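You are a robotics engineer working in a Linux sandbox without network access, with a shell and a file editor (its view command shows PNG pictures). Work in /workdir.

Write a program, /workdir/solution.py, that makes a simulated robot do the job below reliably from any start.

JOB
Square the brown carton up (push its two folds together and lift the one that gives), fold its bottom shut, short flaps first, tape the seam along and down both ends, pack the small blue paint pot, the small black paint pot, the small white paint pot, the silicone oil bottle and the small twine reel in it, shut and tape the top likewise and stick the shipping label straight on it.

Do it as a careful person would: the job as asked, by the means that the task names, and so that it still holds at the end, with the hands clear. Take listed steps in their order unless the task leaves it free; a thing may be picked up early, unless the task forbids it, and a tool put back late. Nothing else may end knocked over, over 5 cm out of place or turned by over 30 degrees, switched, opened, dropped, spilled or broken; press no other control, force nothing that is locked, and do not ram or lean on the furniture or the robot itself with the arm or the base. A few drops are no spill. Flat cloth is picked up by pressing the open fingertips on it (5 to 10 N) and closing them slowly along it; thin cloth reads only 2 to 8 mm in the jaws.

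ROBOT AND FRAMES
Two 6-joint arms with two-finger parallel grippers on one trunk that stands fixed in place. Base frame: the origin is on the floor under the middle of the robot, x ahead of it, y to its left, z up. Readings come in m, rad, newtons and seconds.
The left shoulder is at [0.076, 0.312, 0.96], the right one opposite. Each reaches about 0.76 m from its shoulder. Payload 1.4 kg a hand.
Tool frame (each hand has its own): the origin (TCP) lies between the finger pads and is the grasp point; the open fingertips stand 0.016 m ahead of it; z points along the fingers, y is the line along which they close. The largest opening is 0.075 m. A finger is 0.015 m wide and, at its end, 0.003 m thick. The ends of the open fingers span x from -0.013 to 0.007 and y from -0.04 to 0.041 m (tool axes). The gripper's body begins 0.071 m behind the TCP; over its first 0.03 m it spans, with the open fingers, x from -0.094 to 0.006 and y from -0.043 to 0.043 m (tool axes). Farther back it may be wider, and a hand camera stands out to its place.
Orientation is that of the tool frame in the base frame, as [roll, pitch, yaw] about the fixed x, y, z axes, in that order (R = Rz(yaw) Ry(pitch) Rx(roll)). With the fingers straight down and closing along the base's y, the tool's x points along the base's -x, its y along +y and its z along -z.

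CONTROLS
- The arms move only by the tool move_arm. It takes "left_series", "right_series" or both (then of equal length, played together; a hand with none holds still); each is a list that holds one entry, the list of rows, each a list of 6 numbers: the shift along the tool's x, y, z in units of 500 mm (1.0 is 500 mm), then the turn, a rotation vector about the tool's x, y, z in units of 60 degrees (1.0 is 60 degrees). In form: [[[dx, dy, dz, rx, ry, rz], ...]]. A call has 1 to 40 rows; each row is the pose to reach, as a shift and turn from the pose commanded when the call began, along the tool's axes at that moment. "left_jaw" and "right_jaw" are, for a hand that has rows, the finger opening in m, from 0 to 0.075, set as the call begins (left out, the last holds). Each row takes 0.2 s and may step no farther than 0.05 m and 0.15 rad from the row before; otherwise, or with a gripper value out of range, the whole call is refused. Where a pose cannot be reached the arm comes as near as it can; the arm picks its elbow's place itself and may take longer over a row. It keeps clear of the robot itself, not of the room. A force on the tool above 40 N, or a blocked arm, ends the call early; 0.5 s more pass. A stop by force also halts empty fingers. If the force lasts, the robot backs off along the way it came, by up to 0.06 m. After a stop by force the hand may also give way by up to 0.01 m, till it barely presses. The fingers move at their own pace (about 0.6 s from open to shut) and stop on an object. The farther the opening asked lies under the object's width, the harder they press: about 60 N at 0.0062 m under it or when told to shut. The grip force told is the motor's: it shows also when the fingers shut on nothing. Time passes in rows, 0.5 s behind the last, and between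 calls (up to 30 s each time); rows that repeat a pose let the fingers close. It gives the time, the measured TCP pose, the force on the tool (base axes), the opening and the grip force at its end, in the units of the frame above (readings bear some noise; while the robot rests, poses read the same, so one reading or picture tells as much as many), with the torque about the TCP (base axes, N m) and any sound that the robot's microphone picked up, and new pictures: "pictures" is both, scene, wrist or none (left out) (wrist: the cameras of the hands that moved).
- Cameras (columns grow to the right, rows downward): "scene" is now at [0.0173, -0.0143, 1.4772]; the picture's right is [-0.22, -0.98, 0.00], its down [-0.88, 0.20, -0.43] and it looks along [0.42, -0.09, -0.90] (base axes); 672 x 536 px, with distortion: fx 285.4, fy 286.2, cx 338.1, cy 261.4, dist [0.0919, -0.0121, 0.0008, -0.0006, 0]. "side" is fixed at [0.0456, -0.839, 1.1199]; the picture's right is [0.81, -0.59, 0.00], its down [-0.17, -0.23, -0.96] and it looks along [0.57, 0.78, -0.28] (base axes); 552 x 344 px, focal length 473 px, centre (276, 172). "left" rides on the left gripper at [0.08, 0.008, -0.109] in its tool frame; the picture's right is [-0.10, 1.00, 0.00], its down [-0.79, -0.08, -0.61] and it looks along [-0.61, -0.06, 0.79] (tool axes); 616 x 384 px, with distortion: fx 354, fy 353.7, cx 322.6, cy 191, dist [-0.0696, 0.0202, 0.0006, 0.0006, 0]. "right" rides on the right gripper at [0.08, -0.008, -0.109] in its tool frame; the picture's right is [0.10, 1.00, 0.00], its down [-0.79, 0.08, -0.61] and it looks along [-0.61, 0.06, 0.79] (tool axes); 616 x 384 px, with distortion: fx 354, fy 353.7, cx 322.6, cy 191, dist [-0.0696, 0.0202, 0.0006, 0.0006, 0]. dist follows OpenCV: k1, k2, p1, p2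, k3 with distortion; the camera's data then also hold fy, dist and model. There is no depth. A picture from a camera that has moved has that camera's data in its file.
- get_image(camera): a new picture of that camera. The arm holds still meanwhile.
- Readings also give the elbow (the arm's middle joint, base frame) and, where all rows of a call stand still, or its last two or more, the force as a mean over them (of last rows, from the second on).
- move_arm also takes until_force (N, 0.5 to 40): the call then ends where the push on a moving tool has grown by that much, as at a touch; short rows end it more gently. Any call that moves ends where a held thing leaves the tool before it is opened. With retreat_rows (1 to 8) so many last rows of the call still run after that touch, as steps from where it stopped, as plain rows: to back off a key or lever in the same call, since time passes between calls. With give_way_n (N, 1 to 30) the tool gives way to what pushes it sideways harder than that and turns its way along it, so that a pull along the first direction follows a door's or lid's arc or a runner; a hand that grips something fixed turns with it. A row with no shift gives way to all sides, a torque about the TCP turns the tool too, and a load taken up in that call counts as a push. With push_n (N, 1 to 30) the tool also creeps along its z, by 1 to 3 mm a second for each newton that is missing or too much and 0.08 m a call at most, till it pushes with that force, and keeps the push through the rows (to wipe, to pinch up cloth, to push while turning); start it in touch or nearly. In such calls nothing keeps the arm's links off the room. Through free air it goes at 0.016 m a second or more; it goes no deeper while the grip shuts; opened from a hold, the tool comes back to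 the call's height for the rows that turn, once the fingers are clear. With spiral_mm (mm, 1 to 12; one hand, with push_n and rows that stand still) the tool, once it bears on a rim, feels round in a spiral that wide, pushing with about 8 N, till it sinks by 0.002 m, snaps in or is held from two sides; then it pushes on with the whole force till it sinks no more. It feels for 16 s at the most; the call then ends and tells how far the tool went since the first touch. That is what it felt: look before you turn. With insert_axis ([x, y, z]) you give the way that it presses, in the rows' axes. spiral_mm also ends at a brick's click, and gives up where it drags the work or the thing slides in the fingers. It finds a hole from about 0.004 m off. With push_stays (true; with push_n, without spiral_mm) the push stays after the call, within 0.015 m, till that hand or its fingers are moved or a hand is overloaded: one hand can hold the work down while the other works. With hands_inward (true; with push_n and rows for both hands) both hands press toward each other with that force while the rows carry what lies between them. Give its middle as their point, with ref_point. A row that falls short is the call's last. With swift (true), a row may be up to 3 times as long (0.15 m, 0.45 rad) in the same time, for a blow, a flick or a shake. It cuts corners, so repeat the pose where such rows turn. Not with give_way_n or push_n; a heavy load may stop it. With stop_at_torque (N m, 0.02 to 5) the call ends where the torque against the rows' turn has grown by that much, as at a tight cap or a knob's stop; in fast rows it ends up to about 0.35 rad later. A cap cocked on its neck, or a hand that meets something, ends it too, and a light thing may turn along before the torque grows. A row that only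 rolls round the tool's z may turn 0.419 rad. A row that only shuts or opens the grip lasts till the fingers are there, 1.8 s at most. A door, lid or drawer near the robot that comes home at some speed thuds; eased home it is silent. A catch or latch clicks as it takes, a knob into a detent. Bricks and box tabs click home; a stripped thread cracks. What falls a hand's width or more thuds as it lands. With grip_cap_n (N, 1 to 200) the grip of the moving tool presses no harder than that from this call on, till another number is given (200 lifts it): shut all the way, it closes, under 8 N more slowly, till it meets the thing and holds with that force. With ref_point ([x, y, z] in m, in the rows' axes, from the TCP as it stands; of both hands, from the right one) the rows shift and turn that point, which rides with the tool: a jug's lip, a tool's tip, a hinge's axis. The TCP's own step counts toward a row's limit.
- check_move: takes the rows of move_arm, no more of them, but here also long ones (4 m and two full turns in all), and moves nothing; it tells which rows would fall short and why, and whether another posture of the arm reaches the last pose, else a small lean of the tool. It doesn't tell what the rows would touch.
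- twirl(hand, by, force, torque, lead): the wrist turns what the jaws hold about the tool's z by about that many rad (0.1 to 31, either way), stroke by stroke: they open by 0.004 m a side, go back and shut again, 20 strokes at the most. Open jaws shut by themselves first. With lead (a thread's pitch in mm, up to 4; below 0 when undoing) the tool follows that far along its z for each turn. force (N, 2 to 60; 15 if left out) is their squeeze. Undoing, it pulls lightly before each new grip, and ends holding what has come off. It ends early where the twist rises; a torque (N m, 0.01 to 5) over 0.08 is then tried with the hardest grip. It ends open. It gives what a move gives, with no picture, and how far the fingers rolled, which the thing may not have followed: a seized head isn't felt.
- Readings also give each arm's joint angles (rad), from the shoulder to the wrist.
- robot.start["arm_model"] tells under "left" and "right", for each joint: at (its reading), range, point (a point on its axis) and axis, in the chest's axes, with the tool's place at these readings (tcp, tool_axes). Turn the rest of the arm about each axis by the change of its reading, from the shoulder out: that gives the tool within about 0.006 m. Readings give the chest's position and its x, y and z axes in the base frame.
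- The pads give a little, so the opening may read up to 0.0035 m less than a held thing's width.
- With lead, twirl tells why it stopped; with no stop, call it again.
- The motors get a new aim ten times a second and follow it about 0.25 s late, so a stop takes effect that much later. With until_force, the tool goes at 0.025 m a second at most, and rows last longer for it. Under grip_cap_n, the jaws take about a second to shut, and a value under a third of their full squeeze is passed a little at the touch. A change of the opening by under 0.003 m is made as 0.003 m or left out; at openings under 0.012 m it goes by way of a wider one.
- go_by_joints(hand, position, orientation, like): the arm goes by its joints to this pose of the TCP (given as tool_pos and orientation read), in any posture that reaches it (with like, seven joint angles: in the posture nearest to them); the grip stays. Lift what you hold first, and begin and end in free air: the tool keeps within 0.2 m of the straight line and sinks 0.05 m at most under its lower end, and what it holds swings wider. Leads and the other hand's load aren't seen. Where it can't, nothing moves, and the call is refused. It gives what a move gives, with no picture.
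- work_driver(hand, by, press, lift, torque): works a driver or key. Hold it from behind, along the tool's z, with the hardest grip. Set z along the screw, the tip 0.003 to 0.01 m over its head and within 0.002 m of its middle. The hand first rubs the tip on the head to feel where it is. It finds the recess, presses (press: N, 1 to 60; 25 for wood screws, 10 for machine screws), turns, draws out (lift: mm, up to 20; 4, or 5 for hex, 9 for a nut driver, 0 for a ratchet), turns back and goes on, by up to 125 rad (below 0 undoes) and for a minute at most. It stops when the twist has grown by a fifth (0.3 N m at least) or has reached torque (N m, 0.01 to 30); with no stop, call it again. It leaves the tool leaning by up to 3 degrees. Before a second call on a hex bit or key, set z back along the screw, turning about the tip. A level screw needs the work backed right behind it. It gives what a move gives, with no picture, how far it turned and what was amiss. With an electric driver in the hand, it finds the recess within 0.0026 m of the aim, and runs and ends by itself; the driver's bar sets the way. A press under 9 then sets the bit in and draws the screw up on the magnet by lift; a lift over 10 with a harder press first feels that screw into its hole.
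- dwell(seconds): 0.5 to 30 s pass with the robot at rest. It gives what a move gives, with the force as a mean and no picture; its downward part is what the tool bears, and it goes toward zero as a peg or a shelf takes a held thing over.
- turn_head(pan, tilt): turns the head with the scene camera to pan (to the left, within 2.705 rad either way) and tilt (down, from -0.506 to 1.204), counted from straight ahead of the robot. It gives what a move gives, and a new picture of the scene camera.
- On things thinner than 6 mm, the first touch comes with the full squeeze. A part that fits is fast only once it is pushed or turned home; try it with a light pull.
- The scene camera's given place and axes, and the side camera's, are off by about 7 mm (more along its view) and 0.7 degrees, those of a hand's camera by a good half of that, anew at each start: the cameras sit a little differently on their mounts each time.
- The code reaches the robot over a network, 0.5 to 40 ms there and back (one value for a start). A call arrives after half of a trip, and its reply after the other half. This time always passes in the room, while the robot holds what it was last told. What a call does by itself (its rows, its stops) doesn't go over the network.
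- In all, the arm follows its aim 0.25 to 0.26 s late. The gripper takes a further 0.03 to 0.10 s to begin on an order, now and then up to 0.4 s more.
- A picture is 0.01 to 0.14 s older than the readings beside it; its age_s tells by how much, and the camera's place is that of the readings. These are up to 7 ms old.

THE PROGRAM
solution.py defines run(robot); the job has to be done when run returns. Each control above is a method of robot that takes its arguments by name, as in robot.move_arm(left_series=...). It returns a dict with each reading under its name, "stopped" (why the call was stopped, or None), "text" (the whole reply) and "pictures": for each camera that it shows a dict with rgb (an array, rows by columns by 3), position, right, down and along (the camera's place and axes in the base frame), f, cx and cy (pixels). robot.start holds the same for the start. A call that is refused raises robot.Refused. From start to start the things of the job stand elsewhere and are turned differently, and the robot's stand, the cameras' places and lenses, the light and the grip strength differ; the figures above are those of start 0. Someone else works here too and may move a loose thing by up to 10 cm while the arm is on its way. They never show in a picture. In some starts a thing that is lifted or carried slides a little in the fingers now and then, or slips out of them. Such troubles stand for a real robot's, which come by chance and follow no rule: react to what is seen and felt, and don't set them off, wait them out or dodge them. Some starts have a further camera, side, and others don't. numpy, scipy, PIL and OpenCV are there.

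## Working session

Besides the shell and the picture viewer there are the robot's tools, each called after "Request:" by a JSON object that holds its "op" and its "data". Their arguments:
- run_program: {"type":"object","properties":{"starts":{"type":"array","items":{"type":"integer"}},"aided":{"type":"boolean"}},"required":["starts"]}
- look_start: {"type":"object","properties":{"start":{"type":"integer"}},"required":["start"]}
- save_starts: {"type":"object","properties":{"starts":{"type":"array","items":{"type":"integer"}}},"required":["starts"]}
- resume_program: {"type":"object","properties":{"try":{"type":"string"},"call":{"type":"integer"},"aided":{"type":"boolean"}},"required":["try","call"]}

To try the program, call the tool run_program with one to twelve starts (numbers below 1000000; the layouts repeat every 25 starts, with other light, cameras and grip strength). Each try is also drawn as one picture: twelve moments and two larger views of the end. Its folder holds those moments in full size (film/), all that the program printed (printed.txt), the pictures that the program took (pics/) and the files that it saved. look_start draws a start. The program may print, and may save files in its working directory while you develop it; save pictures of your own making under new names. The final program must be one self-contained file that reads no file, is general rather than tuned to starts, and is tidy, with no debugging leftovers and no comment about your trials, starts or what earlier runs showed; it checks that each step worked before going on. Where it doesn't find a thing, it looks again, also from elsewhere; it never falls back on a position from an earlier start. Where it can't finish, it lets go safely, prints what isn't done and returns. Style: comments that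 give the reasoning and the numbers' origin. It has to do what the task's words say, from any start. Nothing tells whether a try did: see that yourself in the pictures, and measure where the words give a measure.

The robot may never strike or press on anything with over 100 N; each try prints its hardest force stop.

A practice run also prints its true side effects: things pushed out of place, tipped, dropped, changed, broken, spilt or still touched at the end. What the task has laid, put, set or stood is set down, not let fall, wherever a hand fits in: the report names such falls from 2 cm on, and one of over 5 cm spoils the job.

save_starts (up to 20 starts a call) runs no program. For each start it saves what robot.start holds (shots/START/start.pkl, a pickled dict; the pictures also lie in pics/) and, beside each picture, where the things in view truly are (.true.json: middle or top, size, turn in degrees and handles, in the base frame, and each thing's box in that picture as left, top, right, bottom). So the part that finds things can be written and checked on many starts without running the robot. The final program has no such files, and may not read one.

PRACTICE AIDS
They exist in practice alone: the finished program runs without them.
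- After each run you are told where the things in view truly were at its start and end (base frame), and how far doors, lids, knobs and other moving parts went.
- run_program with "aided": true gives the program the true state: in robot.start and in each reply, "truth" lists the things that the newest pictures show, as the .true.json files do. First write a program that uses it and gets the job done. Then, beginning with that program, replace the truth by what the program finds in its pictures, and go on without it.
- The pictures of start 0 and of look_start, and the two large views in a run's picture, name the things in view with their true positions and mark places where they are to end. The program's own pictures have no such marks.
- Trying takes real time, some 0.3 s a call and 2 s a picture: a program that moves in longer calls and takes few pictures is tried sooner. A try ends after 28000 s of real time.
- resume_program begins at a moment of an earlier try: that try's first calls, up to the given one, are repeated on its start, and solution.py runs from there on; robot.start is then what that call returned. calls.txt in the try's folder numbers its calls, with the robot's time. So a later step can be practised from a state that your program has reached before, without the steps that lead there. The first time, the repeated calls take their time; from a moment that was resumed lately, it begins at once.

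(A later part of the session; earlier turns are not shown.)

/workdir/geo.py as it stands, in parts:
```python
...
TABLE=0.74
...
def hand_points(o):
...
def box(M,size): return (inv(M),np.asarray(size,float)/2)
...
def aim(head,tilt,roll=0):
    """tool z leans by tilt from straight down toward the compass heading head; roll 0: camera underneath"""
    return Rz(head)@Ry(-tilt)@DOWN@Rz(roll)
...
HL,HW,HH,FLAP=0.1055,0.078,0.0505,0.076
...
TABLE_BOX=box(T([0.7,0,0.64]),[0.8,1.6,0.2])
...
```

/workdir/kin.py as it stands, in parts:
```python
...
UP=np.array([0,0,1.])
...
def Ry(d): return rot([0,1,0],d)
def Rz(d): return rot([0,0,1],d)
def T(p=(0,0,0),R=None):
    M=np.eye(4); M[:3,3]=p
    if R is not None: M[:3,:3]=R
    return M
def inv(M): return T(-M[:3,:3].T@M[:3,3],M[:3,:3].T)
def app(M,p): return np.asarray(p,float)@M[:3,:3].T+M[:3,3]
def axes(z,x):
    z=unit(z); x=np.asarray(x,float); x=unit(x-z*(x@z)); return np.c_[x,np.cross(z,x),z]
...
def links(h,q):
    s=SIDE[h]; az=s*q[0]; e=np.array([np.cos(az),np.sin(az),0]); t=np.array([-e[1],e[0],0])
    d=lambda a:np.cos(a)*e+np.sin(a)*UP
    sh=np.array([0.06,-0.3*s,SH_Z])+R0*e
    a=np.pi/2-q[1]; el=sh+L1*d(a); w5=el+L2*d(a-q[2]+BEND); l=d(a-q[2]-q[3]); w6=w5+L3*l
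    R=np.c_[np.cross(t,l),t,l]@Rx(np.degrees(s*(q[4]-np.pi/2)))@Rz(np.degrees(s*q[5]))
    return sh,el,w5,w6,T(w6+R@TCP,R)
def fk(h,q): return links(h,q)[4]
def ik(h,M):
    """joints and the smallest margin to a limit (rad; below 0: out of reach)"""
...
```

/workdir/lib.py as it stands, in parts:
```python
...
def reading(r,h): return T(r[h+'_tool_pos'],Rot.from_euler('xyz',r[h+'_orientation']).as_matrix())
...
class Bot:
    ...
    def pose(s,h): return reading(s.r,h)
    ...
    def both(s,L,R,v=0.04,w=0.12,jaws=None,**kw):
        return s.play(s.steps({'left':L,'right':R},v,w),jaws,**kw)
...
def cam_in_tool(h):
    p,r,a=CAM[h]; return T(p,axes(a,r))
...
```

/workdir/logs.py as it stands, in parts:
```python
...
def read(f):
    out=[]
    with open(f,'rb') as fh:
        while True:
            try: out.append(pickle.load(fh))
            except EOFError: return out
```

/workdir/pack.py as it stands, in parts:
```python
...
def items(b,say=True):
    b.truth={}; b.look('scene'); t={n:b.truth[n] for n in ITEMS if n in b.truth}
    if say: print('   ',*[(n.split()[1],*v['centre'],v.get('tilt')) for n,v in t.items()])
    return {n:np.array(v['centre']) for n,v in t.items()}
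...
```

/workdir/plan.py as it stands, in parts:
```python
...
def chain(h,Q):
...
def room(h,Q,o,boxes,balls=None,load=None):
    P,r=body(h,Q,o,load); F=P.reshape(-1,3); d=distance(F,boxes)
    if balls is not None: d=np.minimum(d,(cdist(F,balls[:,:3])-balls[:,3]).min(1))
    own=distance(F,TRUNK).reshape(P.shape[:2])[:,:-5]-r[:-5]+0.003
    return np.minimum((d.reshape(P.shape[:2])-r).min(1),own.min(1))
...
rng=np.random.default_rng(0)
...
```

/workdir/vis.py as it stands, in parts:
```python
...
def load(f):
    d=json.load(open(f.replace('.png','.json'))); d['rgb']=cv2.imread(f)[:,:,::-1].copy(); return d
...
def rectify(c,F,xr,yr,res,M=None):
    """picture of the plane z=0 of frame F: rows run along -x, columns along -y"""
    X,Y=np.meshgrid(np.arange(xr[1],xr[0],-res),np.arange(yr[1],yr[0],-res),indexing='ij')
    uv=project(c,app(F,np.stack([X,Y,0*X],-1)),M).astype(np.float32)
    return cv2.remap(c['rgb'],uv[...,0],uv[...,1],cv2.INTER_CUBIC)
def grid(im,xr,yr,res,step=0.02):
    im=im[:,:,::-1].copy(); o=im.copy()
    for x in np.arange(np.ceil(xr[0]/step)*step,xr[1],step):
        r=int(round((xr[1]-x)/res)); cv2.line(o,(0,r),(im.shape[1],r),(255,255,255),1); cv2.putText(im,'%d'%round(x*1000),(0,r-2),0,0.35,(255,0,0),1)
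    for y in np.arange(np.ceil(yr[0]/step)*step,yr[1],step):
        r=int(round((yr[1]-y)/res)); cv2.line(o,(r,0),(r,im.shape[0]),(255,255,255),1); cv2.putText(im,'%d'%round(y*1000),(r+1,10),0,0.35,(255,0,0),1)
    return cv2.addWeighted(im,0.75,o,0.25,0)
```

```bash
cd /workdir; cat > eye.py <<'E'
import numpy as np, cv2, itertools
from scipy.ndimage import map_coordinates
from kin import *
from geo import hand_points, TABLE
CARD_TINT=np.array([0.09,0.115])
def nudge(d): return T(d[:3],Rot.from_rotvec(d[3:]).as_matrix())
class Picture:
    def __init__(s,shot):
        s.f=np.array([shot['f'],shot.get('fy',shot['f'])]); s.c=np.array([shot['cx'],shot['cy']])
        K=np.array([[s.f[0],0,s.c[0]],[0,s.f[1],s.c[1]],[0,0,1]]); rgb=np.asarray(shot['rgb'],np.uint8); s.shape=rgb.shape[:2]
        u,v=cv2.initUndistortRectifyMap(K,np.array(shot.get('dist',[0]*5),float),None,K,s.shape[::-1],cv2.CV_32FC1)
        s.rgb=cv2.remap(rgb,u,v,cv2.INTER_CUBIC,borderMode=cv2.BORDER_REPLICATE)
        s.hidden=((u<2)|(v<2)|(u>s.shape[1]-3)|(v>s.shape[0]-3)).astype(np.uint8); s.hidden[[0,-1]]=1; s.hidden[:,[0,-1]]=1
        s.read=s.pose=T(shot['position'],axes(shot['along'],shot['right']))
        l=np.log(cv2.GaussianBlur(s.rgb.astype(np.float32),(0,0),0.6)+4)
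        s.light=l.mean(2); s.tint=l[...,:2]-l[...,1:]
    def project(s,P,pose=None):
        q=app(inv(s.pose if pose is None else pose),P); return s.c+s.f*q[...,:2]/np.maximum(q[...,2:],0.01)
    def at(s,layer,uv,order=1): return map_coordinates(layer,[uv[...,1],uv[...,0]],order=order,mode='nearest')
    def paint(s,solids,canvas=None):
        canvas=np.zeros(s.shape,np.uint8) if canvas is None else canvas
        for P in solids: cv2.fillConvexPoly(canvas,cv2.convexHull((s.project(P).clip(-4000,4000)*16).astype(np.int32)),1,8,4)
        return canvas
    def table_tint(s):
        uv=s.project(np.array([[x,y,TABLE] for x in np.arange(0.38,0.7,0.006) for y in np.arange(-0.7,0.4,0.006)]))
        uv=uv[s.at(s.hidden,uv,0)==0]; uv=uv[s.at(s.light,uv)>4.3]
        h,a,b=np.histogram2d(s.at(s.tint[...,0],uv),s.at(s.tint[...,1],uv),[np.arange(-0.1,0.4,0.005),np.arange(-0.1,0.6,0.005)])
        h=cv2.GaussianBlur(h,(0,0),2.5); i,j=(CARD_TINT/0.005).round().astype(int); both=h[:-i,:-j]+np.minimum(h[i:,j:],2*h[:-i,:-j])
        i,j=np.unravel_index(both.argmax(),both.shape); return np.array([a[i],b[j]])+0.0025
    def balance(s,table):
        s.tint=s.tint-table; s.brown=s.tint@CARD_TINT/(CARD_TINT@CARD_TINT); s.aside=s.tint@[CARD_TINT[1],-CARD_TINT[0]]/(CARD_TINT@CARD_TINT)
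        s.card=(np.clip(s.brown*1.6-0.3,0,1)*np.clip(2-np.abs(s.aside)/(0.25+0.2*np.abs(s.brown)),0,1)).astype(np.float32)
CORNERS=np.array(list(itertools.product((-1,1),repeat=3)),float)
THICK=0.0035; LONG,SHORT,WALL,FLAP=0.21,0.155,0.101,0.078
def carton_plates(square=90,top=(0,0,0,0),bottom=(0,0,0,0)):
    """near, left, far, right; frame: middle of the walls; x across, y along the seam, z up"""
    d=Rz(90-square)@[SHORT/2,0,0]; e=np.array([0,LONG/2,0]); out=[]
    for k,(c,n,w) in enumerate(((-d,[-1,0,0],LONG),(e,np.cross(UP,d),SHORT),(d,[1,0,0],LONG),(-e,np.cross(d,UP),SHORT))):
        W=T(c,axes(UP,n)); out.append((W,np.array([THICK,w,WALL])/2))
        for s,angles in ((1,top),(-1,bottom)):
            out.append((W@T([0,0,s*(0.051,0.047)[k%2]],Ry(-s*angles[k]))@T([0,0,s*FLAP/2]),np.array([THICK,w-0.005,FLAP])/2))
    return out
def corners(plates): return [app(M,CORNERS*half) for M,half in plates]
def rims(plates,step):
    """points on the plates' edges: plate, place on it, direction"""
    I,P,D=[],[],[]
    for i,(M,half) in enumerate(plates):
        for a in np.nonzero(half>0.004)[0]:
            n=max(2,int(2*half[a]/step))
            for c in CORNERS[CORNERS[:,a]>0]:
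                p=np.tile(c*half,(n,1)); p[:,a]*=(np.arange(n)+0.5)*2/n-1; I+=[i]*n; P.append(p); D.append(np.tile(np.eye(3)[a],(n,1)))
    return np.array(I),np.concatenate(P),np.concatenate(D)
def place(plates,I,P):
    M=np.array([m for m,_ in plates])[I]; return np.einsum('nij,nj->ni',M[:,:3,:3],P)+M[:,:3,3]
def outline(pic,plates,rim,reach,layer):
    I,P,D=rim; uv=pic.project(place(plates,I,P)); t=pic.project(place(plates,I,P+D*0.001))-uv; n=t[:,::-1]*[1,-1]/(np.linalg.norm(t,axis=1)[:,None]+1e-9)
    m=cv2.GaussianBlur(pic.paint(corners(plates)).astype(np.float32),(0,0),1.0); a,b=pic.at(m,uv+2*n),pic.at(m,uv-2*n)
    n*=np.sign(b-a)[:,None]; k=np.nonzero((abs(a-b)>0.7)&(pic.at(m,uv)<0.8))[0]
    w=max(2,reach//4); r=np.arange(-reach-w,reach+w+1); line=uv[k,None]+n[k,None]*r[:,None]
    v=pic.at(layer,line); hid=pic.at(pic.hidden,line,0).astype(float); box=lambda v,ker:cv2.filter2D(v,-1,np.array([ker],float))[:,w:-w]
    if not len(k): return I[k],P[k],uv[k],n[k]
    step=box(v.astype(float),[1/w]*w+[0]+[-1/w]*w)*(box(hid,[1]*(2*w+1))<0.5); step*=1-0.3*(r[w:-w]/reach)**2
    j=step.argmax(1).clip(1,2*reach-1); rows=np.arange(len(k)); y0,y1,y2=(step[rows,j+d] for d in(-1,0,1))
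    good=(y1>0.45)&(y0>0)&(y2>0)&(y1>=y0)&(y1>=y2); d=j-reach+0.5*(y0-y2)/np.minimum(y0-2*y1+y2,-1e-6)
    k=k[good]; return I[k],P[k],uv[k]+n[k]*d[good,None],n[k]
def solve(errors,x,spread,scale,rounds=3):
    """robust Gauss-Newton; x is pulled to 0 by its spread"""
    for _ in range(rounds):
        e=errors(x); J=np.array([(errors(x+d)-e)*1e3 for d in np.diag(spread*1e-3)]).T
        w=0.25/scale**2/(1+(e/scale)**2)**2; A=J.T@(J*w[:,None])+np.eye(len(x))
        x=x-spread*np.linalg.solve(A,J.T@(w*e)+x/spread)
    return x,np.linalg.inv(A)*np.outer(spread,spread),errors(x)
FLAT=carton_plates(2)
def flat_frame(c,yaw):
    """c: front wall's middle"""
    F=T([c[0],c[1],TABLE+THICK/2],Rz(yaw)@Ry(-90)); return F@inv(T(FLAT[0][0][:3,3]))
def overlay(pic,plates,found=None,s=1):
    im=cv2.resize(pic.rgb[:,:,::-1],None,fx=s,fy=s,interpolation=cv2.INTER_CUBIC).copy()
    for P in corners(plates): cv2.polylines(im,[cv2.convexHull((((pic.project(P)+0.5)*s-0.5).clip(-4000,4000)*16).astype(np.int32))],1,(0,255,0),1,16,4)
    if found is not None:
        for p in found: cv2.circle(im,tuple(((p+0.5)*s).astype(int).tolist()),1,(0,0,255),-1)
    return im
E
cat > c2.py <<'E'
import pickle,sys
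from eye import *
from lib import reading,cam_in_tool
np.set_printoptions(precision=2,suppress=True,linewidth=200)
def own(pic,h,o):
    P=hand_points(o); P=P[P[:,2]>-0.09]; G=pic.pose@inv(cam_in_tool(h)); m=np.zeros(pic.shape,np.uint8)
    for k in ((P[:,2]>-0.072)&(P[:,1]>=0),(P[:,2]>-0.072)&(P[:,1]<=0),P[:,2]<-0.07): pic.paint([app(G,P[k])],m)
    m=cv2.dilate(m,np.ones((41,41),np.uint8)); m[305:]=1
    pic.hidden|=cv2.dilate(m&(pic.light<4.45),np.ones((7,7),np.uint8))
if __name__=='__main__':
  ims=[]
  for s in (15,3,18):
    D=pickle.load(open(f'runs/071_start{s}/survey.pkl','rb')); c=D[-1]['truth']['brown carton']; F=flat_frame(c['centre'],c['yaw']+90)
    plates=[(F@M,h) for M,h in FLAT]; rim=rims(plates,0.008); out=[]
    if s==15: print([M[:3,3].round(3) for M,h in plates[::3]])
    pics=[Picture(d['pic']) for d in D]
    for d,p in zip(D,pics):
        if d['cam']!='scene': own(p,d['cam'],0)
    tint={cam:np.array([p.table_tint() for d,p in zip(D,pics) if d['cam']==cam]) for cam in('scene','left','right')}
    print({k:(np.median(v,0),np.percentile(abs(v-np.median(v,0)),75,axis=0)) for k,v in tint.items()})
    for d,p in zip(D,pics):
        p.balance(np.median(tint[d['cam']],0)); x=np.zeros(6)
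        for reach in (40,24,12,6,4,3):
            I,P,uv,n=outline(p,plates,rim,reach if d['cam']!='scene' else min(reach,12),p.card); X=place(plates,I,P)
            if len(I)<10: break
            x,cov,e=solve(lambda x:((p.project(X,p.read@nudge(x))-uv)*n).sum(1),x,np.r_[[0.012]*3,[0.04]*3],max(reach/5,0.7)); p.pose=p.read@nudge(x)
        else:
            out.append(dict(cam=d['cam'],x=x,cov=cov,read=p.read,r=d['r'],q0=d.get('q0'),cmd=d['cmd'],rms=np.median(abs(e)),n=len(e)))
            if s==18 and len(ims)<6 and len(out)%7==2: ims.append(cv2.resize(overlay(p,plates,uv),(462,288),interpolation=cv2.INTER_AREA))
    pickle.dump(out,open(f'cal{s}.pkl','wb')); print(len(out),np.percentile([o['rms'] for o in out],[10,50,90]),np.percentile([np.sqrt(np.diag(o['cov'])[3:].max())*57 for o in out],[10,50,90]))
  cv2.imwrite('v/m.png',np.vstack([np.hstack(ims[:3]),np.hstack(ims[3:6])]))
E
time python3 c2.py
```

```text
[array([ 0.47, -0.12,  0.74]), array([0.47, 0.06, 0.74]), array([0.47, 0.03, 0.75]), array([ 0.47, -0.15,  0.74])]
{'scene': (array([0.11, 0.23]), array([0., 0.])), 'left': (array([0.04, 0.19]), array([0.01, 0.01])), 'right': (array([0.14, 0.24]), array([0., 0.]))}
30 [0.14 0.23 0.75] [1.17 1.59 2.12]
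{'scene': (array([0.14, 0.23]), array([0., 0.])), 'left': (array([0.08, 0.23]), array([0.01, 0.03])), 'right': (array([0.11, 0.23]), array([0.  , 0.01]))}
31 [0.17 0.35 0.83] [1.12 2.02 2.19]
{'scene': (array([0.08, 0.21]), array([0., 0.])), 'left': (array([0.06, 0.15]), array([0.01, 0.01])), 'right': (array([0.08, 0.19]), array([0.  , 0.01]))}
31 [0.16 0.28 0.66] [1.24 1.69 2.03]Traceback (most recent call last):
  File "/workdir/c2.py", line 31, in <module>
    cv2.imwrite('v/m.png',np.vstack([np.hstack(ims[:3]),np.hstack(ims[3:6])]))
                          ~~~~~~~~~^^^^^^^^^^^^^^^^^^^^^^^^^^^^^^^^^^^^^^^^^^
    return _nx.concatenate(arrs, 0, dtype=dtype, casting=casting)
           ~~~~~~~~~~~~~~~^^^^^^^^^^^^^^^^^^^^^^^^^^^^^^^^^^^^^^^
ValueError: all the input array dimensions except for the concatenation axis must match exactly, but along dimension 1, the array at index 0 has size 1386 and the array at index 1 has size 924

real	0m4.830s
user	0m4.596s
sys	0m0.760s
```

View /workdir/v/m.png

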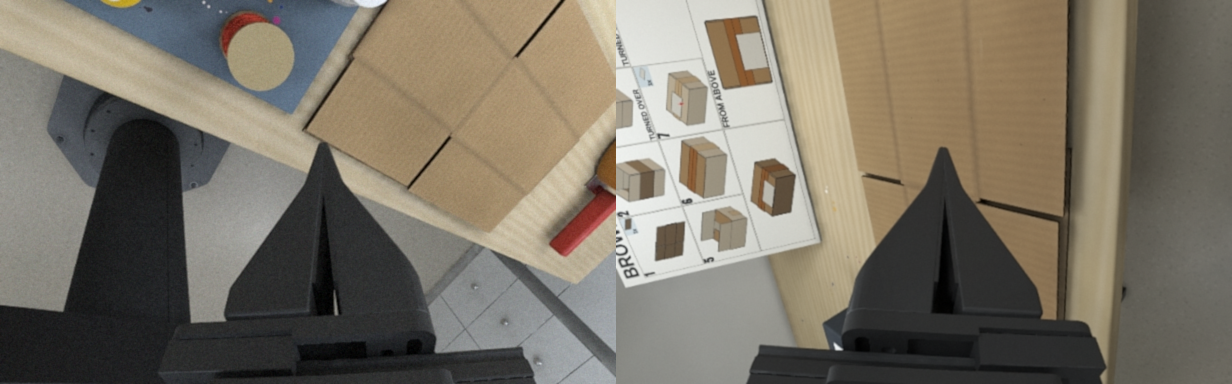

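```bash
cd /workdir; sed -i 's/d=Rz(90-square)@/d=Rz(square-90)@/' eye.py; sed -i 's/len(out)%7==2/len(out)%5==2/' c2.py; python3 c2.py
```

```text
[array([ 0.47, -0.12,  0.74]), array([ 0.47, -0.09,  0.74]), array([ 0.47, -0.28,  0.75]), array([ 0.47, -0.3 ,  0.74])]
{'scene': (array([0.11, 0.23]), array([0., 0.])), 'left': (array([0.04, 0.19]), array([0.01, 0.01])), 'right': (array([0.14, 0.24]), array([0., 0.]))}
43 [0.14 0.23 0.35] [0.34 1.05 1.45]
{'scene': (array([0.14, 0.23]), array([0., 0.])), 'left': (array([0.08, 0.23]), array([0.01, 0.03])), 'right': (array([0.11, 0.23]), array([0.  , 0.01]))}
36 [0.13 0.21 0.31] [0.27 1.07 1.47]
{'scene': (array([0.08, 0.21]), array([0., 0.])), 'left': (array([0.06, 0.15]), array([0.01, 0.01])), 'right': (array([0.08, 0.19]), array([0.  , 0.01]))}
41 [0.13 0.2  0.3 ] [0.34 0.96 1.45]
```

View /workdir/v/m.png

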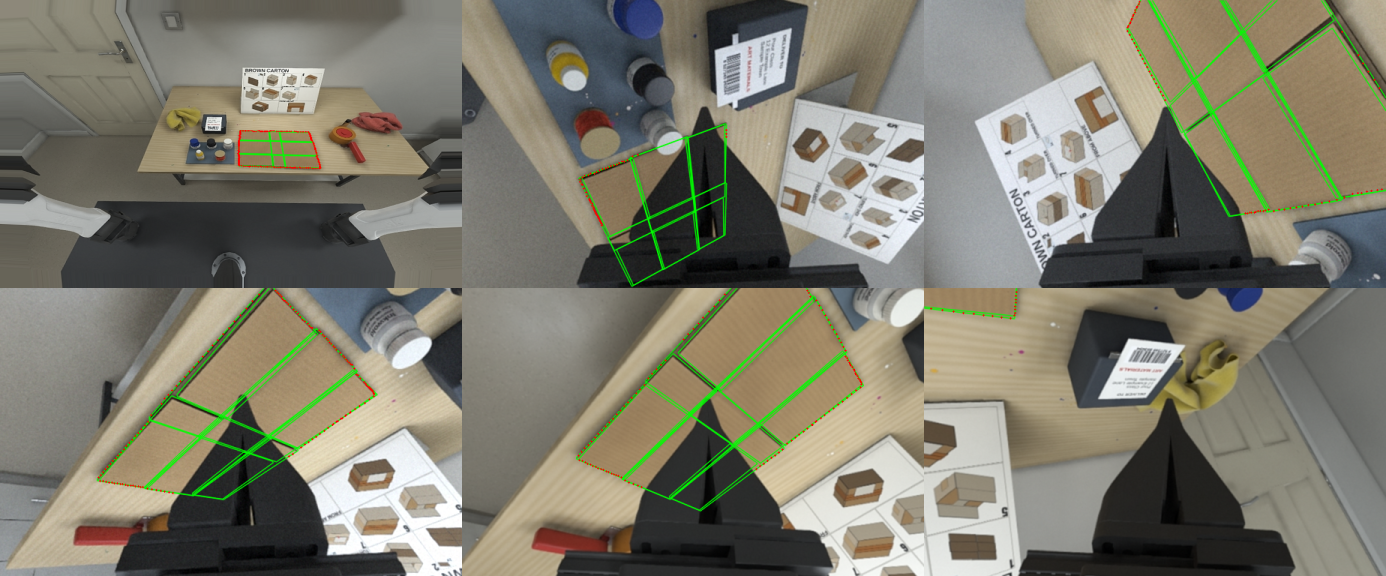

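```bash
cd /workdir; cat > c3.py <<'E'
import pickle,sys
from eye import *
from lib import reading,cam_in_tool
np.set_printoptions(precision=2,suppress=True,linewidth=200)
def gravity(h,q):
    def U(q):
        sh,el,w5,w6,M=links(h,q); return 9.81*(1.4*(sh+el)[2]/2+1.0*(el+w5)[2]/2+0.35*w5[2]+0.35*w6[2]+0.7*app(M,[-0.035,0,-0.09])[2])
    return -np.array([(U(q+d)-U(q-d))/2e-4 for d in np.eye(6)*1e-4])
def twist(A,B): D=inv(A)@B; return np.r_[D[:3,3],Rot.from_matrix(D[:3,:3]).as_rotvec()]
V=[]; S=[int(a) for a in sys.argv[1:]] or (15,3,18); PRI=np.diag(1/np.r_[[0.012]*3,[0.04]*3]**2)
for si,s in enumerate(S):
    for o in pickle.load(open(f'cal{s}.pkl','rb')):
        h=o['cam']
        if h=='scene' or o['n']<30 or o['rms']>0.4: continue
        G=reading(o['r'],h); q=ik(h,G)[0]; X=inv(G)@o['read']
        A=np.array([twist(o['read'],fk(h,q+d)@X)*1e4 for d in np.eye(6)*1e-4]).T
        I=np.linalg.inv(o['cov']); Il=I-PRI+np.eye(6)*1e-3; x=np.linalg.solve(Il,I@o['x']); C=np.linalg.inv(Il)+np.diag(np.r_[[0.0007]*3,[0.002]*3]**2)
        V.append(dict(s=si,h=h,q=q,A=A,x=x,W=np.linalg.cholesky(np.linalg.inv(C)).T,g=gravity(h,q),mv=np.sign(q-o['q0']),lag=ik(h,o['cmd'][h])[0]-q,X=X,G=G,post=o['x'],sd=np.sqrt(np.diag(o['cov']))))
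for v in V:
    if v['sd'][3:].max()<0.008 and v['s']<2:
        N=v['G']@v['X']@nudge(v['post'])@inv(v['X']); print(v['s'],v['h'][0],((N[:3,3]-v['G'][:3,3])*1000).round(),np.degrees(Rot.from_matrix(N[:3,:3]@v['G'][:3,:3].T).as_rotvec()).round(1),v['g'].round(1))
def fit(terms,say=False):
    n=len(S)*24; rows=[]; y=[]
    for v in V:
        J=np.zeros((6,n+6*len(terms))); k=v['s']*24+12*(v['h']=='right'); J[:,k:k+6]=v['A']; J[:,k+6:k+12]=np.eye(6)
        for i,t in enumerate(terms): J[:,n+6*i:n+6*i+6]=v['A']*t(v)
        rows.append(v['W']@J); y.append(v['W']@v['x'])
    sp=np.r_[np.tile(np.r_[[0.03]*6,[0.004]*3,[0.007]*3],2*len(S)),[0.05]*6*len(terms)]
    J=np.concatenate(rows); y=np.concatenate(y); w=np.ones(len(y))
    for _ in range(8): H=J.T@(J*w[:,None])+np.diag(1/sp**2); p=np.linalg.solve(H,J.T@(w*y)); e=y-J@p; w=np.repeat(1/(1+(e.reshape(-1,6)**2).sum(1)/20),6)
    print(len(terms),'chi',np.percentile(np.sqrt((e.reshape(-1,6)**2).sum(1)),[25,50,75,90]))
    if say:
        P=p[:n].reshape(-1,12); print(np.c_[np.degrees(P[:,:6]),P[:,6:9]*1000,np.degrees(P[:,9:])].round(1)); print(np.degrees(p[n:]).reshape(-1,6)); print(np.degrees(np.sqrt(np.diag(np.linalg.inv(H)))[n:]).reshape(-1,6))
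g=lambda v:v['g']; sg=lambda v:np.tanh(v['g']/0.1); mv=lambda v:v['mv']; lag=lambda v:np.sign(v['lag'])
fit([]); fit([g]); fit([sg]); fit([mv]); fit([g,mv]); fit([g,sg,mv],1)
E
python3 c3.py
```

```text
0 l [ 0.  9. -9.] [1.5 4.3 1.5] [-0.   7.2  4.9  0.3  0.  -0. ]
0 l [ -4.  13. -18.] [2.5 3.4 0.3] [-0.   9.8  5.3  0.9  0.   0. ]
0 l [-5.  8. -1.] [1.4 3.6 2.4] [-0.  10.4  4.7  0.  -0.   0. ]
0 l [ -7.  10. -13.] [1.  4.4 1.1] [-0.   8.4  5.2  0.7  0.   0. ]
0 l [ -4.   9. -11.] [1.2 4.3 1.1] [-0.  10.   5.3  0.6 -0.1  0. ]
0 l [-8.  2. -7.] [0.2 4.4 1.8] [-0.   7.9  4.7  0.2  0.1 -0. ]
0 r [13. -1.  0.] [ 0.5 -0.4 -4.6] [-0.   3.1  4.9  0.7  0.1 -0. ]
0 r [13. -8.  1.] [-0.3 -3.1 -3.6] [-0.   8.   4.8  0.2 -0.  -0. ]
0 r [ 2.  7. -6.] [-1.7  1.7 -3.7] [-0.   4.9  4.8  0.3  0.1 -0. ]
1 l [5. 1. 2.] [ 4.4 -1.4 -1.1] [-0.   3.3  5.   0.8  0.   0. ]
1 l [ 3. -1.  2.] [ 4.  -2.6 -1.9] [-0.  10.5  4.9  0.3 -0.2  0. ]
1 l [ 3. -2. -6.] [ 3.9 -2.1 -1.2] [-0.   6.1  4.8  0.4  0.3 -0. ]
1 l [ 2.  2. -2.] [ 3.9 -3.  -0.4] [-0.   8.3  5.   0.8 -0.1  0. ]
1 l [ 5. -0. -4.] [ 4.1 -1.3 -0.5] [-0.   6.6  4.7  0.7  0.2  0. ]
1 r [-0. -0.  2.] [0.1 0.  3.1] [-0.   7.1  4.8  0.2  0.  -0. ]
1 r [-0.  3. -4.] [-0.1  0.6  3.4] [-0.   6.4  4.9  0.3 -0.1  0. ]
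0 chi [2.62 3.4  4.51 5.81]
1 chi [2.42 3.48 4.37 5.22]
1 chi [2.55 3.37 4.58 5.71]
1 chi [2.3  3.19 4.04 5.35]
2 chi [2.23 3.12 3.97 4.76]
3 chi [2.23 3.07 3.76 5.04]
[[-1.3  1.4 -0.6  2.6 -1.8  0.6 -1.6  3.5 -1.2  0.5  0.1  0.1]
 [ 1.5 -0.8  0.8 -1.1  3.9  4.9  2.5  2.7  8.3  0.   0.5  0.6]
 [ 1.2  1.1 -1.9  1.8  3.7 -2.3 -0.9  1.1 -0.3 -0.  -0.1  0.1]
 [-0.4 -0.7  0.6  0.1 -0.7 -2.9  4.3 -2.1  3.   0.1 -0.1 -0.4]
 [ 0.5 -0.4  0.6 -1.2  1.1 -0.8 -1.7  1.5  0.3 -0.2  0.1  0.1]
 [ 0.5 -0.7  0.6  0.4  1.2 -2.8  0.4 -2.6  1.   0.2 -0.1 -0.3]]
[[ 0.    0.06 -0.18  0.91 -1.26 -0.39]
 [ 0.    0.01  0.45 -0.11  0.35 -0.24]
 [-0.17 -0.09 -0.03 -0.06 -0.07 -0.12]]
[[2.86 0.01 0.08 0.15 0.46 2.85]
 [2.86 0.7  0.77 0.09 0.09 0.33]
 [0.02 0.02 0.02 0.03 0.03 0.03]]
```

```bash
cd /workdir; cat > c4.py <<'E'
import time
from eye import *
from plan import chain,room,box,TABLE_BOX,aim
from lib import cam_in_tool
np.set_printoptions(precision=1,suppress=True,linewidth=200)
boxes=[box(T([0.6,0,0.78]),[0.8,1.8,0.1]),box(T([0.85,-0.15,0.87]),[0.36,0.7,0.3])]
def viewpoints(h,F,n,rng,far=0.55):
    Q=rng.uniform([-1.3,-0.4,0.7,-1.4,0.5,-1.9],[1.3,1.2,2.6,1.4,2.6,1.9],(150000,6)); p,R,_=chain(h,Q); X=cam_in_tool(h)
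    P=app(F,[[0,y,z] for y in(-0.18,0.18) for z in(-0.13,0.13)]); c=app(inv(X),(P-p[:,None])@R); u=c[...,:2]/c[...,2:].clip(0.01)
    ok=((abs(u[...,0])<0.8)&(u[...,1]>-0.5)&(u[...,1]<0.3)&(u[...,1]<abs(u[...,0])-0.12)).all(1)&(np.linalg.norm(c.mean(1),axis=1)<far)
    Q=Q[ok][:1500]; Q=Q[room(h,Q,0,boxes)>0.035]; out=[Q[np.linalg.norm(Q-Q.mean(0),axis=1).argmax()]]
    while len(out)<n: out.append(Q[np.linalg.norm(Q[:,None]-out,axis=2).min(1).argmax()])
    return out,len(Q)
if __name__=='__main__':
  for c,yaw in (((0.475,-0.122),0),((0.37,-0.25),20),((0.53,-0.29),-20)):
    F=flat_frame(c,yaw); rng=np.random.default_rng(0)
    P=np.array([[0.005,y,z] for y in np.linspace(-.18,.18,12) for z in(-0.13,0.13)]+[[0.005,y,z] for y in(-0.18,0.18) for z in np.linspace(-.13,.13,9)]); P=app(F,P)
    for n,far in ((6,0.5),(9,0.5),(9,0.6),(12,0.5)):
        sp=np.r_[np.tile(np.r_[[0.02,0.02,0.02,0.035,0.045,0.05],[0.003]*3,[0.005]*3],2),0.02,0.02,0.03]; H=np.diag(1/sp**2); info=[]
        def mv(x): return T([*F[:2,3],0])@T([x[0],x[1],0],Rz(np.degrees(x[2])))@T([*-F[:2,3],0])
        for k,h in enumerate(('left','right')):
            Q,m=viewpoints(h,F,n,rng,far); info.append(m)
            for q in Q:
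                def f(x): c=app(inv(fk(h,q+x[12*k:12*k+6])@cam_in_tool(h)@nudge(x[12*k+6:12*k+12])),app(mv(x[24:]),P)); return (354*c[:,:2]/c[:,2:]).ravel()
                J=np.array([(f(d)-f(0*d))*1e5 for d in np.eye(27)*1e-5]).T; Jq=J[:,12*k:12*k+6]
                C=np.eye(len(J))*1.2**2+Jq@Jq.T*0.0025**2; H+=J.T@np.linalg.solve(C,J)
        C=np.linalg.inv(H); s=''
        for k,h,Ms in ((0,'left',[T([0.43,-0.15,0.87],aim(-68,37)),T([0.53,0.14,0.82],aim(0,78,90))]),(1,'right',[T([0.45,-0.12,0.9],aim(0,10)),T([0.4,0.05,0.8],aim(45,10,90)),T([0.45,-0.3,1.08],aim(15,90,90))])):
            for M in Ms:
                q=ik(h,M)[0]; f=lambda x:app(inv(mv(x[24:])),fk(h,q+x[12*k:12*k+6])[:3,3]); J=np.array([(f(d)-f(0*d))*1e5 for d in np.eye(27)*1e-5]).T; s+=str(np.sqrt(np.diag(J@C@J.T))*1000)
        print(c,n,far,info,s)
E
time python3 c4.py
```

```text
(0.475, -0.122) 6 0.5 [3, 6] [1.4 1.7 1.9][1.1 1.7 1.8][1.8 1.2 1.7][2.1 1.2 1.6][1.7 1.1 1.5]
(0.475, -0.122) 9 0.5 [4, 7] [2.7 2.5 2.8][2.5 2.6 2.3][1.7 1.3 1.5][2.1 1.3 1.5][1.3 1.3 1.2]
(0.475, -0.122) 9 0.6 [39, 13] [0.9 0.9 1.1][0.8 0.9 1. ][1.  0.8 0.9][1.2 0.9 1. ][0.8 0.9 1. ]
(0.475, -0.122) 12 0.5 [5, 14] [1.1 0.9 1.3][1.2 0.8 1. ][1.  0.8 0.9][1.2 0.8 0.9][0.8 0.9 1. ]
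(0.37, -0.25) 6 0.5 [3, 6] [1.3 1.7 1.6][1.1 1.5 2. ][1.5 1.4 1.5][1.9 1.5 1.5][1.5 1.2 1.7]
(0.37, -0.25) 9 0.5 [2, 4] [1.8 2.2 2.3][1.9 1.6 2.1][1.4 1.4 1.7][1.7 1.6 1.7][1.2 1.2 1.9]
(0.37, -0.25) 9 0.6 [39, 8] [0.9 1.  1.2][0.7 0.9 1.1][1.1 1.2 1.4][1.3 1.3 1.3][0.8 0.9 1.4]
(0.37, -0.25) 12 0.5 [2, 9] [1.9 2.  2.9][2.7 3.2 2. ][1.2 1.3 1.3][1.6 1.4 1.3][1.2 1.1 1.3]
(0.53, -0.29) 6 0.5 [1, 12] [3.  3.2 3.2][3.3 3.1 2.8][1.7 1.1 1.4][2.2 1.4 1.3][1.3 1.2 1.4]
(0.53, -0.29) 9 0.5 [4, 17] [1.5 1.6 1.3][1.9 1.8 1.2][1.2 0.9 1.2][1.4 1.  1.2][1.3 0.8 1.2]
(0.53, -0.29) 9 0.6 [40, 15] [0.9 1.  1. ][0.9 1.  1. ][1.5 0.9 1.5][1.7 1.1 1.5][1.3 0.8 1.5]
(0.53, -0.29) 12 0.5 [3, 15] [1.9 1.1 2.4][2.6 1.5 1.5][1.1 0.8 0.8][1.3 0.9 0.8][0.8 0.5 0.9]
real	0m7.846s
user	0m7.627s
sys	0m0.363s
```

```bash
cd /workdir; cat > lay.py <<'E'
import pickle,numpy as np,cv2,json,glob
from kin import *
def truth(s):
    t={}
    for f in sorted(glob.glob(f'/workdir/shots/{s}/pics/*.true.json')):
        j=json.load(open(f)); j=j if isinstance(j,list) else j.get('things',j); t.update({x['name']:x for x in j})
    return t
if __name__=='__main__':
    ims=[]
    for s in range(25):
        t=truth(s); im=np.full((190,290,3),255,np.uint8); px=lambda P:(np.c_[0.42-P[:,1],0.98-P[:,0]]*230*16).astype(np.int32)
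        def rect(c,yaw,a,b,col): cv2.polylines(im,[px(app(T([*c[:2],0],Rz(yaw)),np.array([[-a,-b,0],[a,-b,0],[a,b,0],[-a,b,0]])/2))],1,col,1,16,4)
        for x in (0.3,0.46,0.6): cv2.polylines(im,[px(np.array([[x,1],[x,-1]]))],0,(220,220,220),1,8,4)
        for y in (0,-0.23,-0.6): cv2.polylines(im,[px(np.array([[0,y],[1,y]]))],0,(220,220,220),1,8,4)
        for n,v in t.items():
            if n=='brown carton': rect(app(T(v['centre'],Rz(v['yaw']+90)),[0,-0.0775,0]),v['yaw']+90,0.258,0.365,(0,90,160))
            elif 'brown' in n: continue
            elif 'size' in v and 'yaw' in v: rect(v['centre'],v['yaw'],*v['size'][:2],(0,0,255) if 'gun' in n else (0,0,0))
            elif 'centre' in v: cv2.circle(im,tuple(px(np.array([v['centre']]))[0].tolist()),16*18,(0,200,200),1,16,4)
        cv2.putText(im,str(s),(2,14),0,0.5,(0,0,0)); im[:,-1]=0; im[-1]=0; ims.append(im)
        if s in (0,3): print(t.get('carton leaflet'))
    cv2.imwrite('v/m.png',np.vstack([np.hstack(ims[i:i+5]) for i in range(0,25,5)]))
E
python3 lay.py
```

```text
None
None
```

View /workdir/v/m.png

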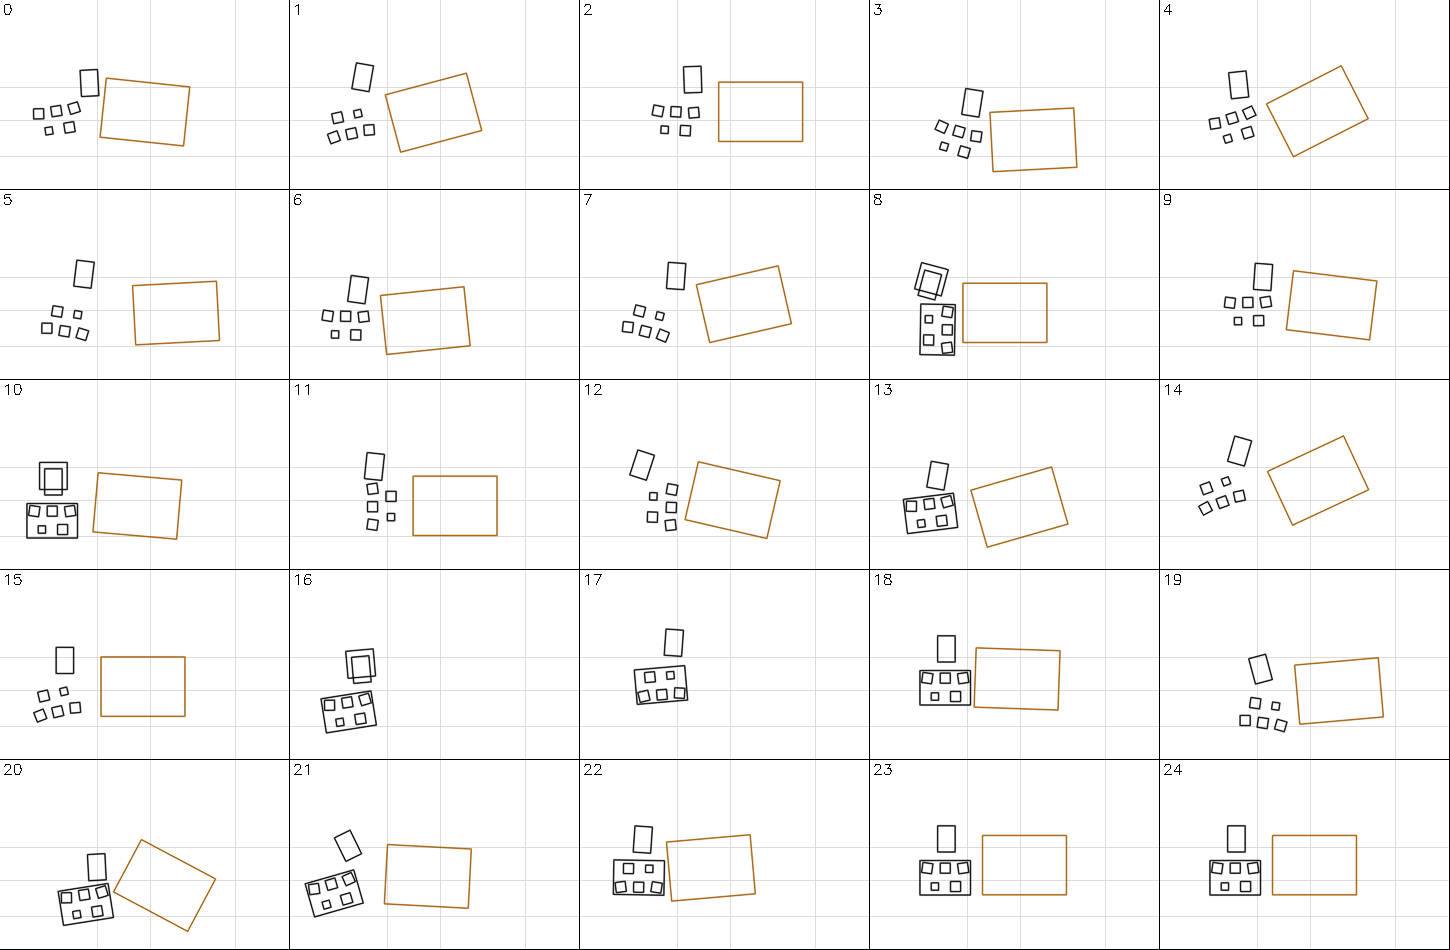

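```bash
cd /workdir; python3 - <<'E'
import pickle,numpy as np,cv2
from vis import *
I=[]
for s in (3,19,20,6,13,2):
    p=pickle.load(open(f'shots/{s}/start.pkl','rb'))['pictures']['scene']
    if s==3: p=pickle.load(open('runs/071_start3/survey.pkl','rb'))[0]['pic']
    I.append(grid(rectify(p,T([0,0,0.74]),(0.18,0.9),(-0.95,0.3),0.0027),(0.18,0.9),(-0.95,0.3),0.0027,0.1))
cv2.imwrite('v/m.png',np.vstack([np.hstack(I[:3]),np.hstack(I[3:])]))
for s in (3,15,18): print(pickle.load(open(f'runs/071_start{s}/survey.pkl','rb'))[-1]['truth'].get('carton leaflet'))
E
```

```text
{'name': 'carton leaflet', 'centre': [0.793, -0.352, 0.873], 'size': [0.42, 0.193, 0.265], 'yaw': -91.0, 'tilt': 0, 'foot_top_z': [0.74, 1.005]}
None
None
```

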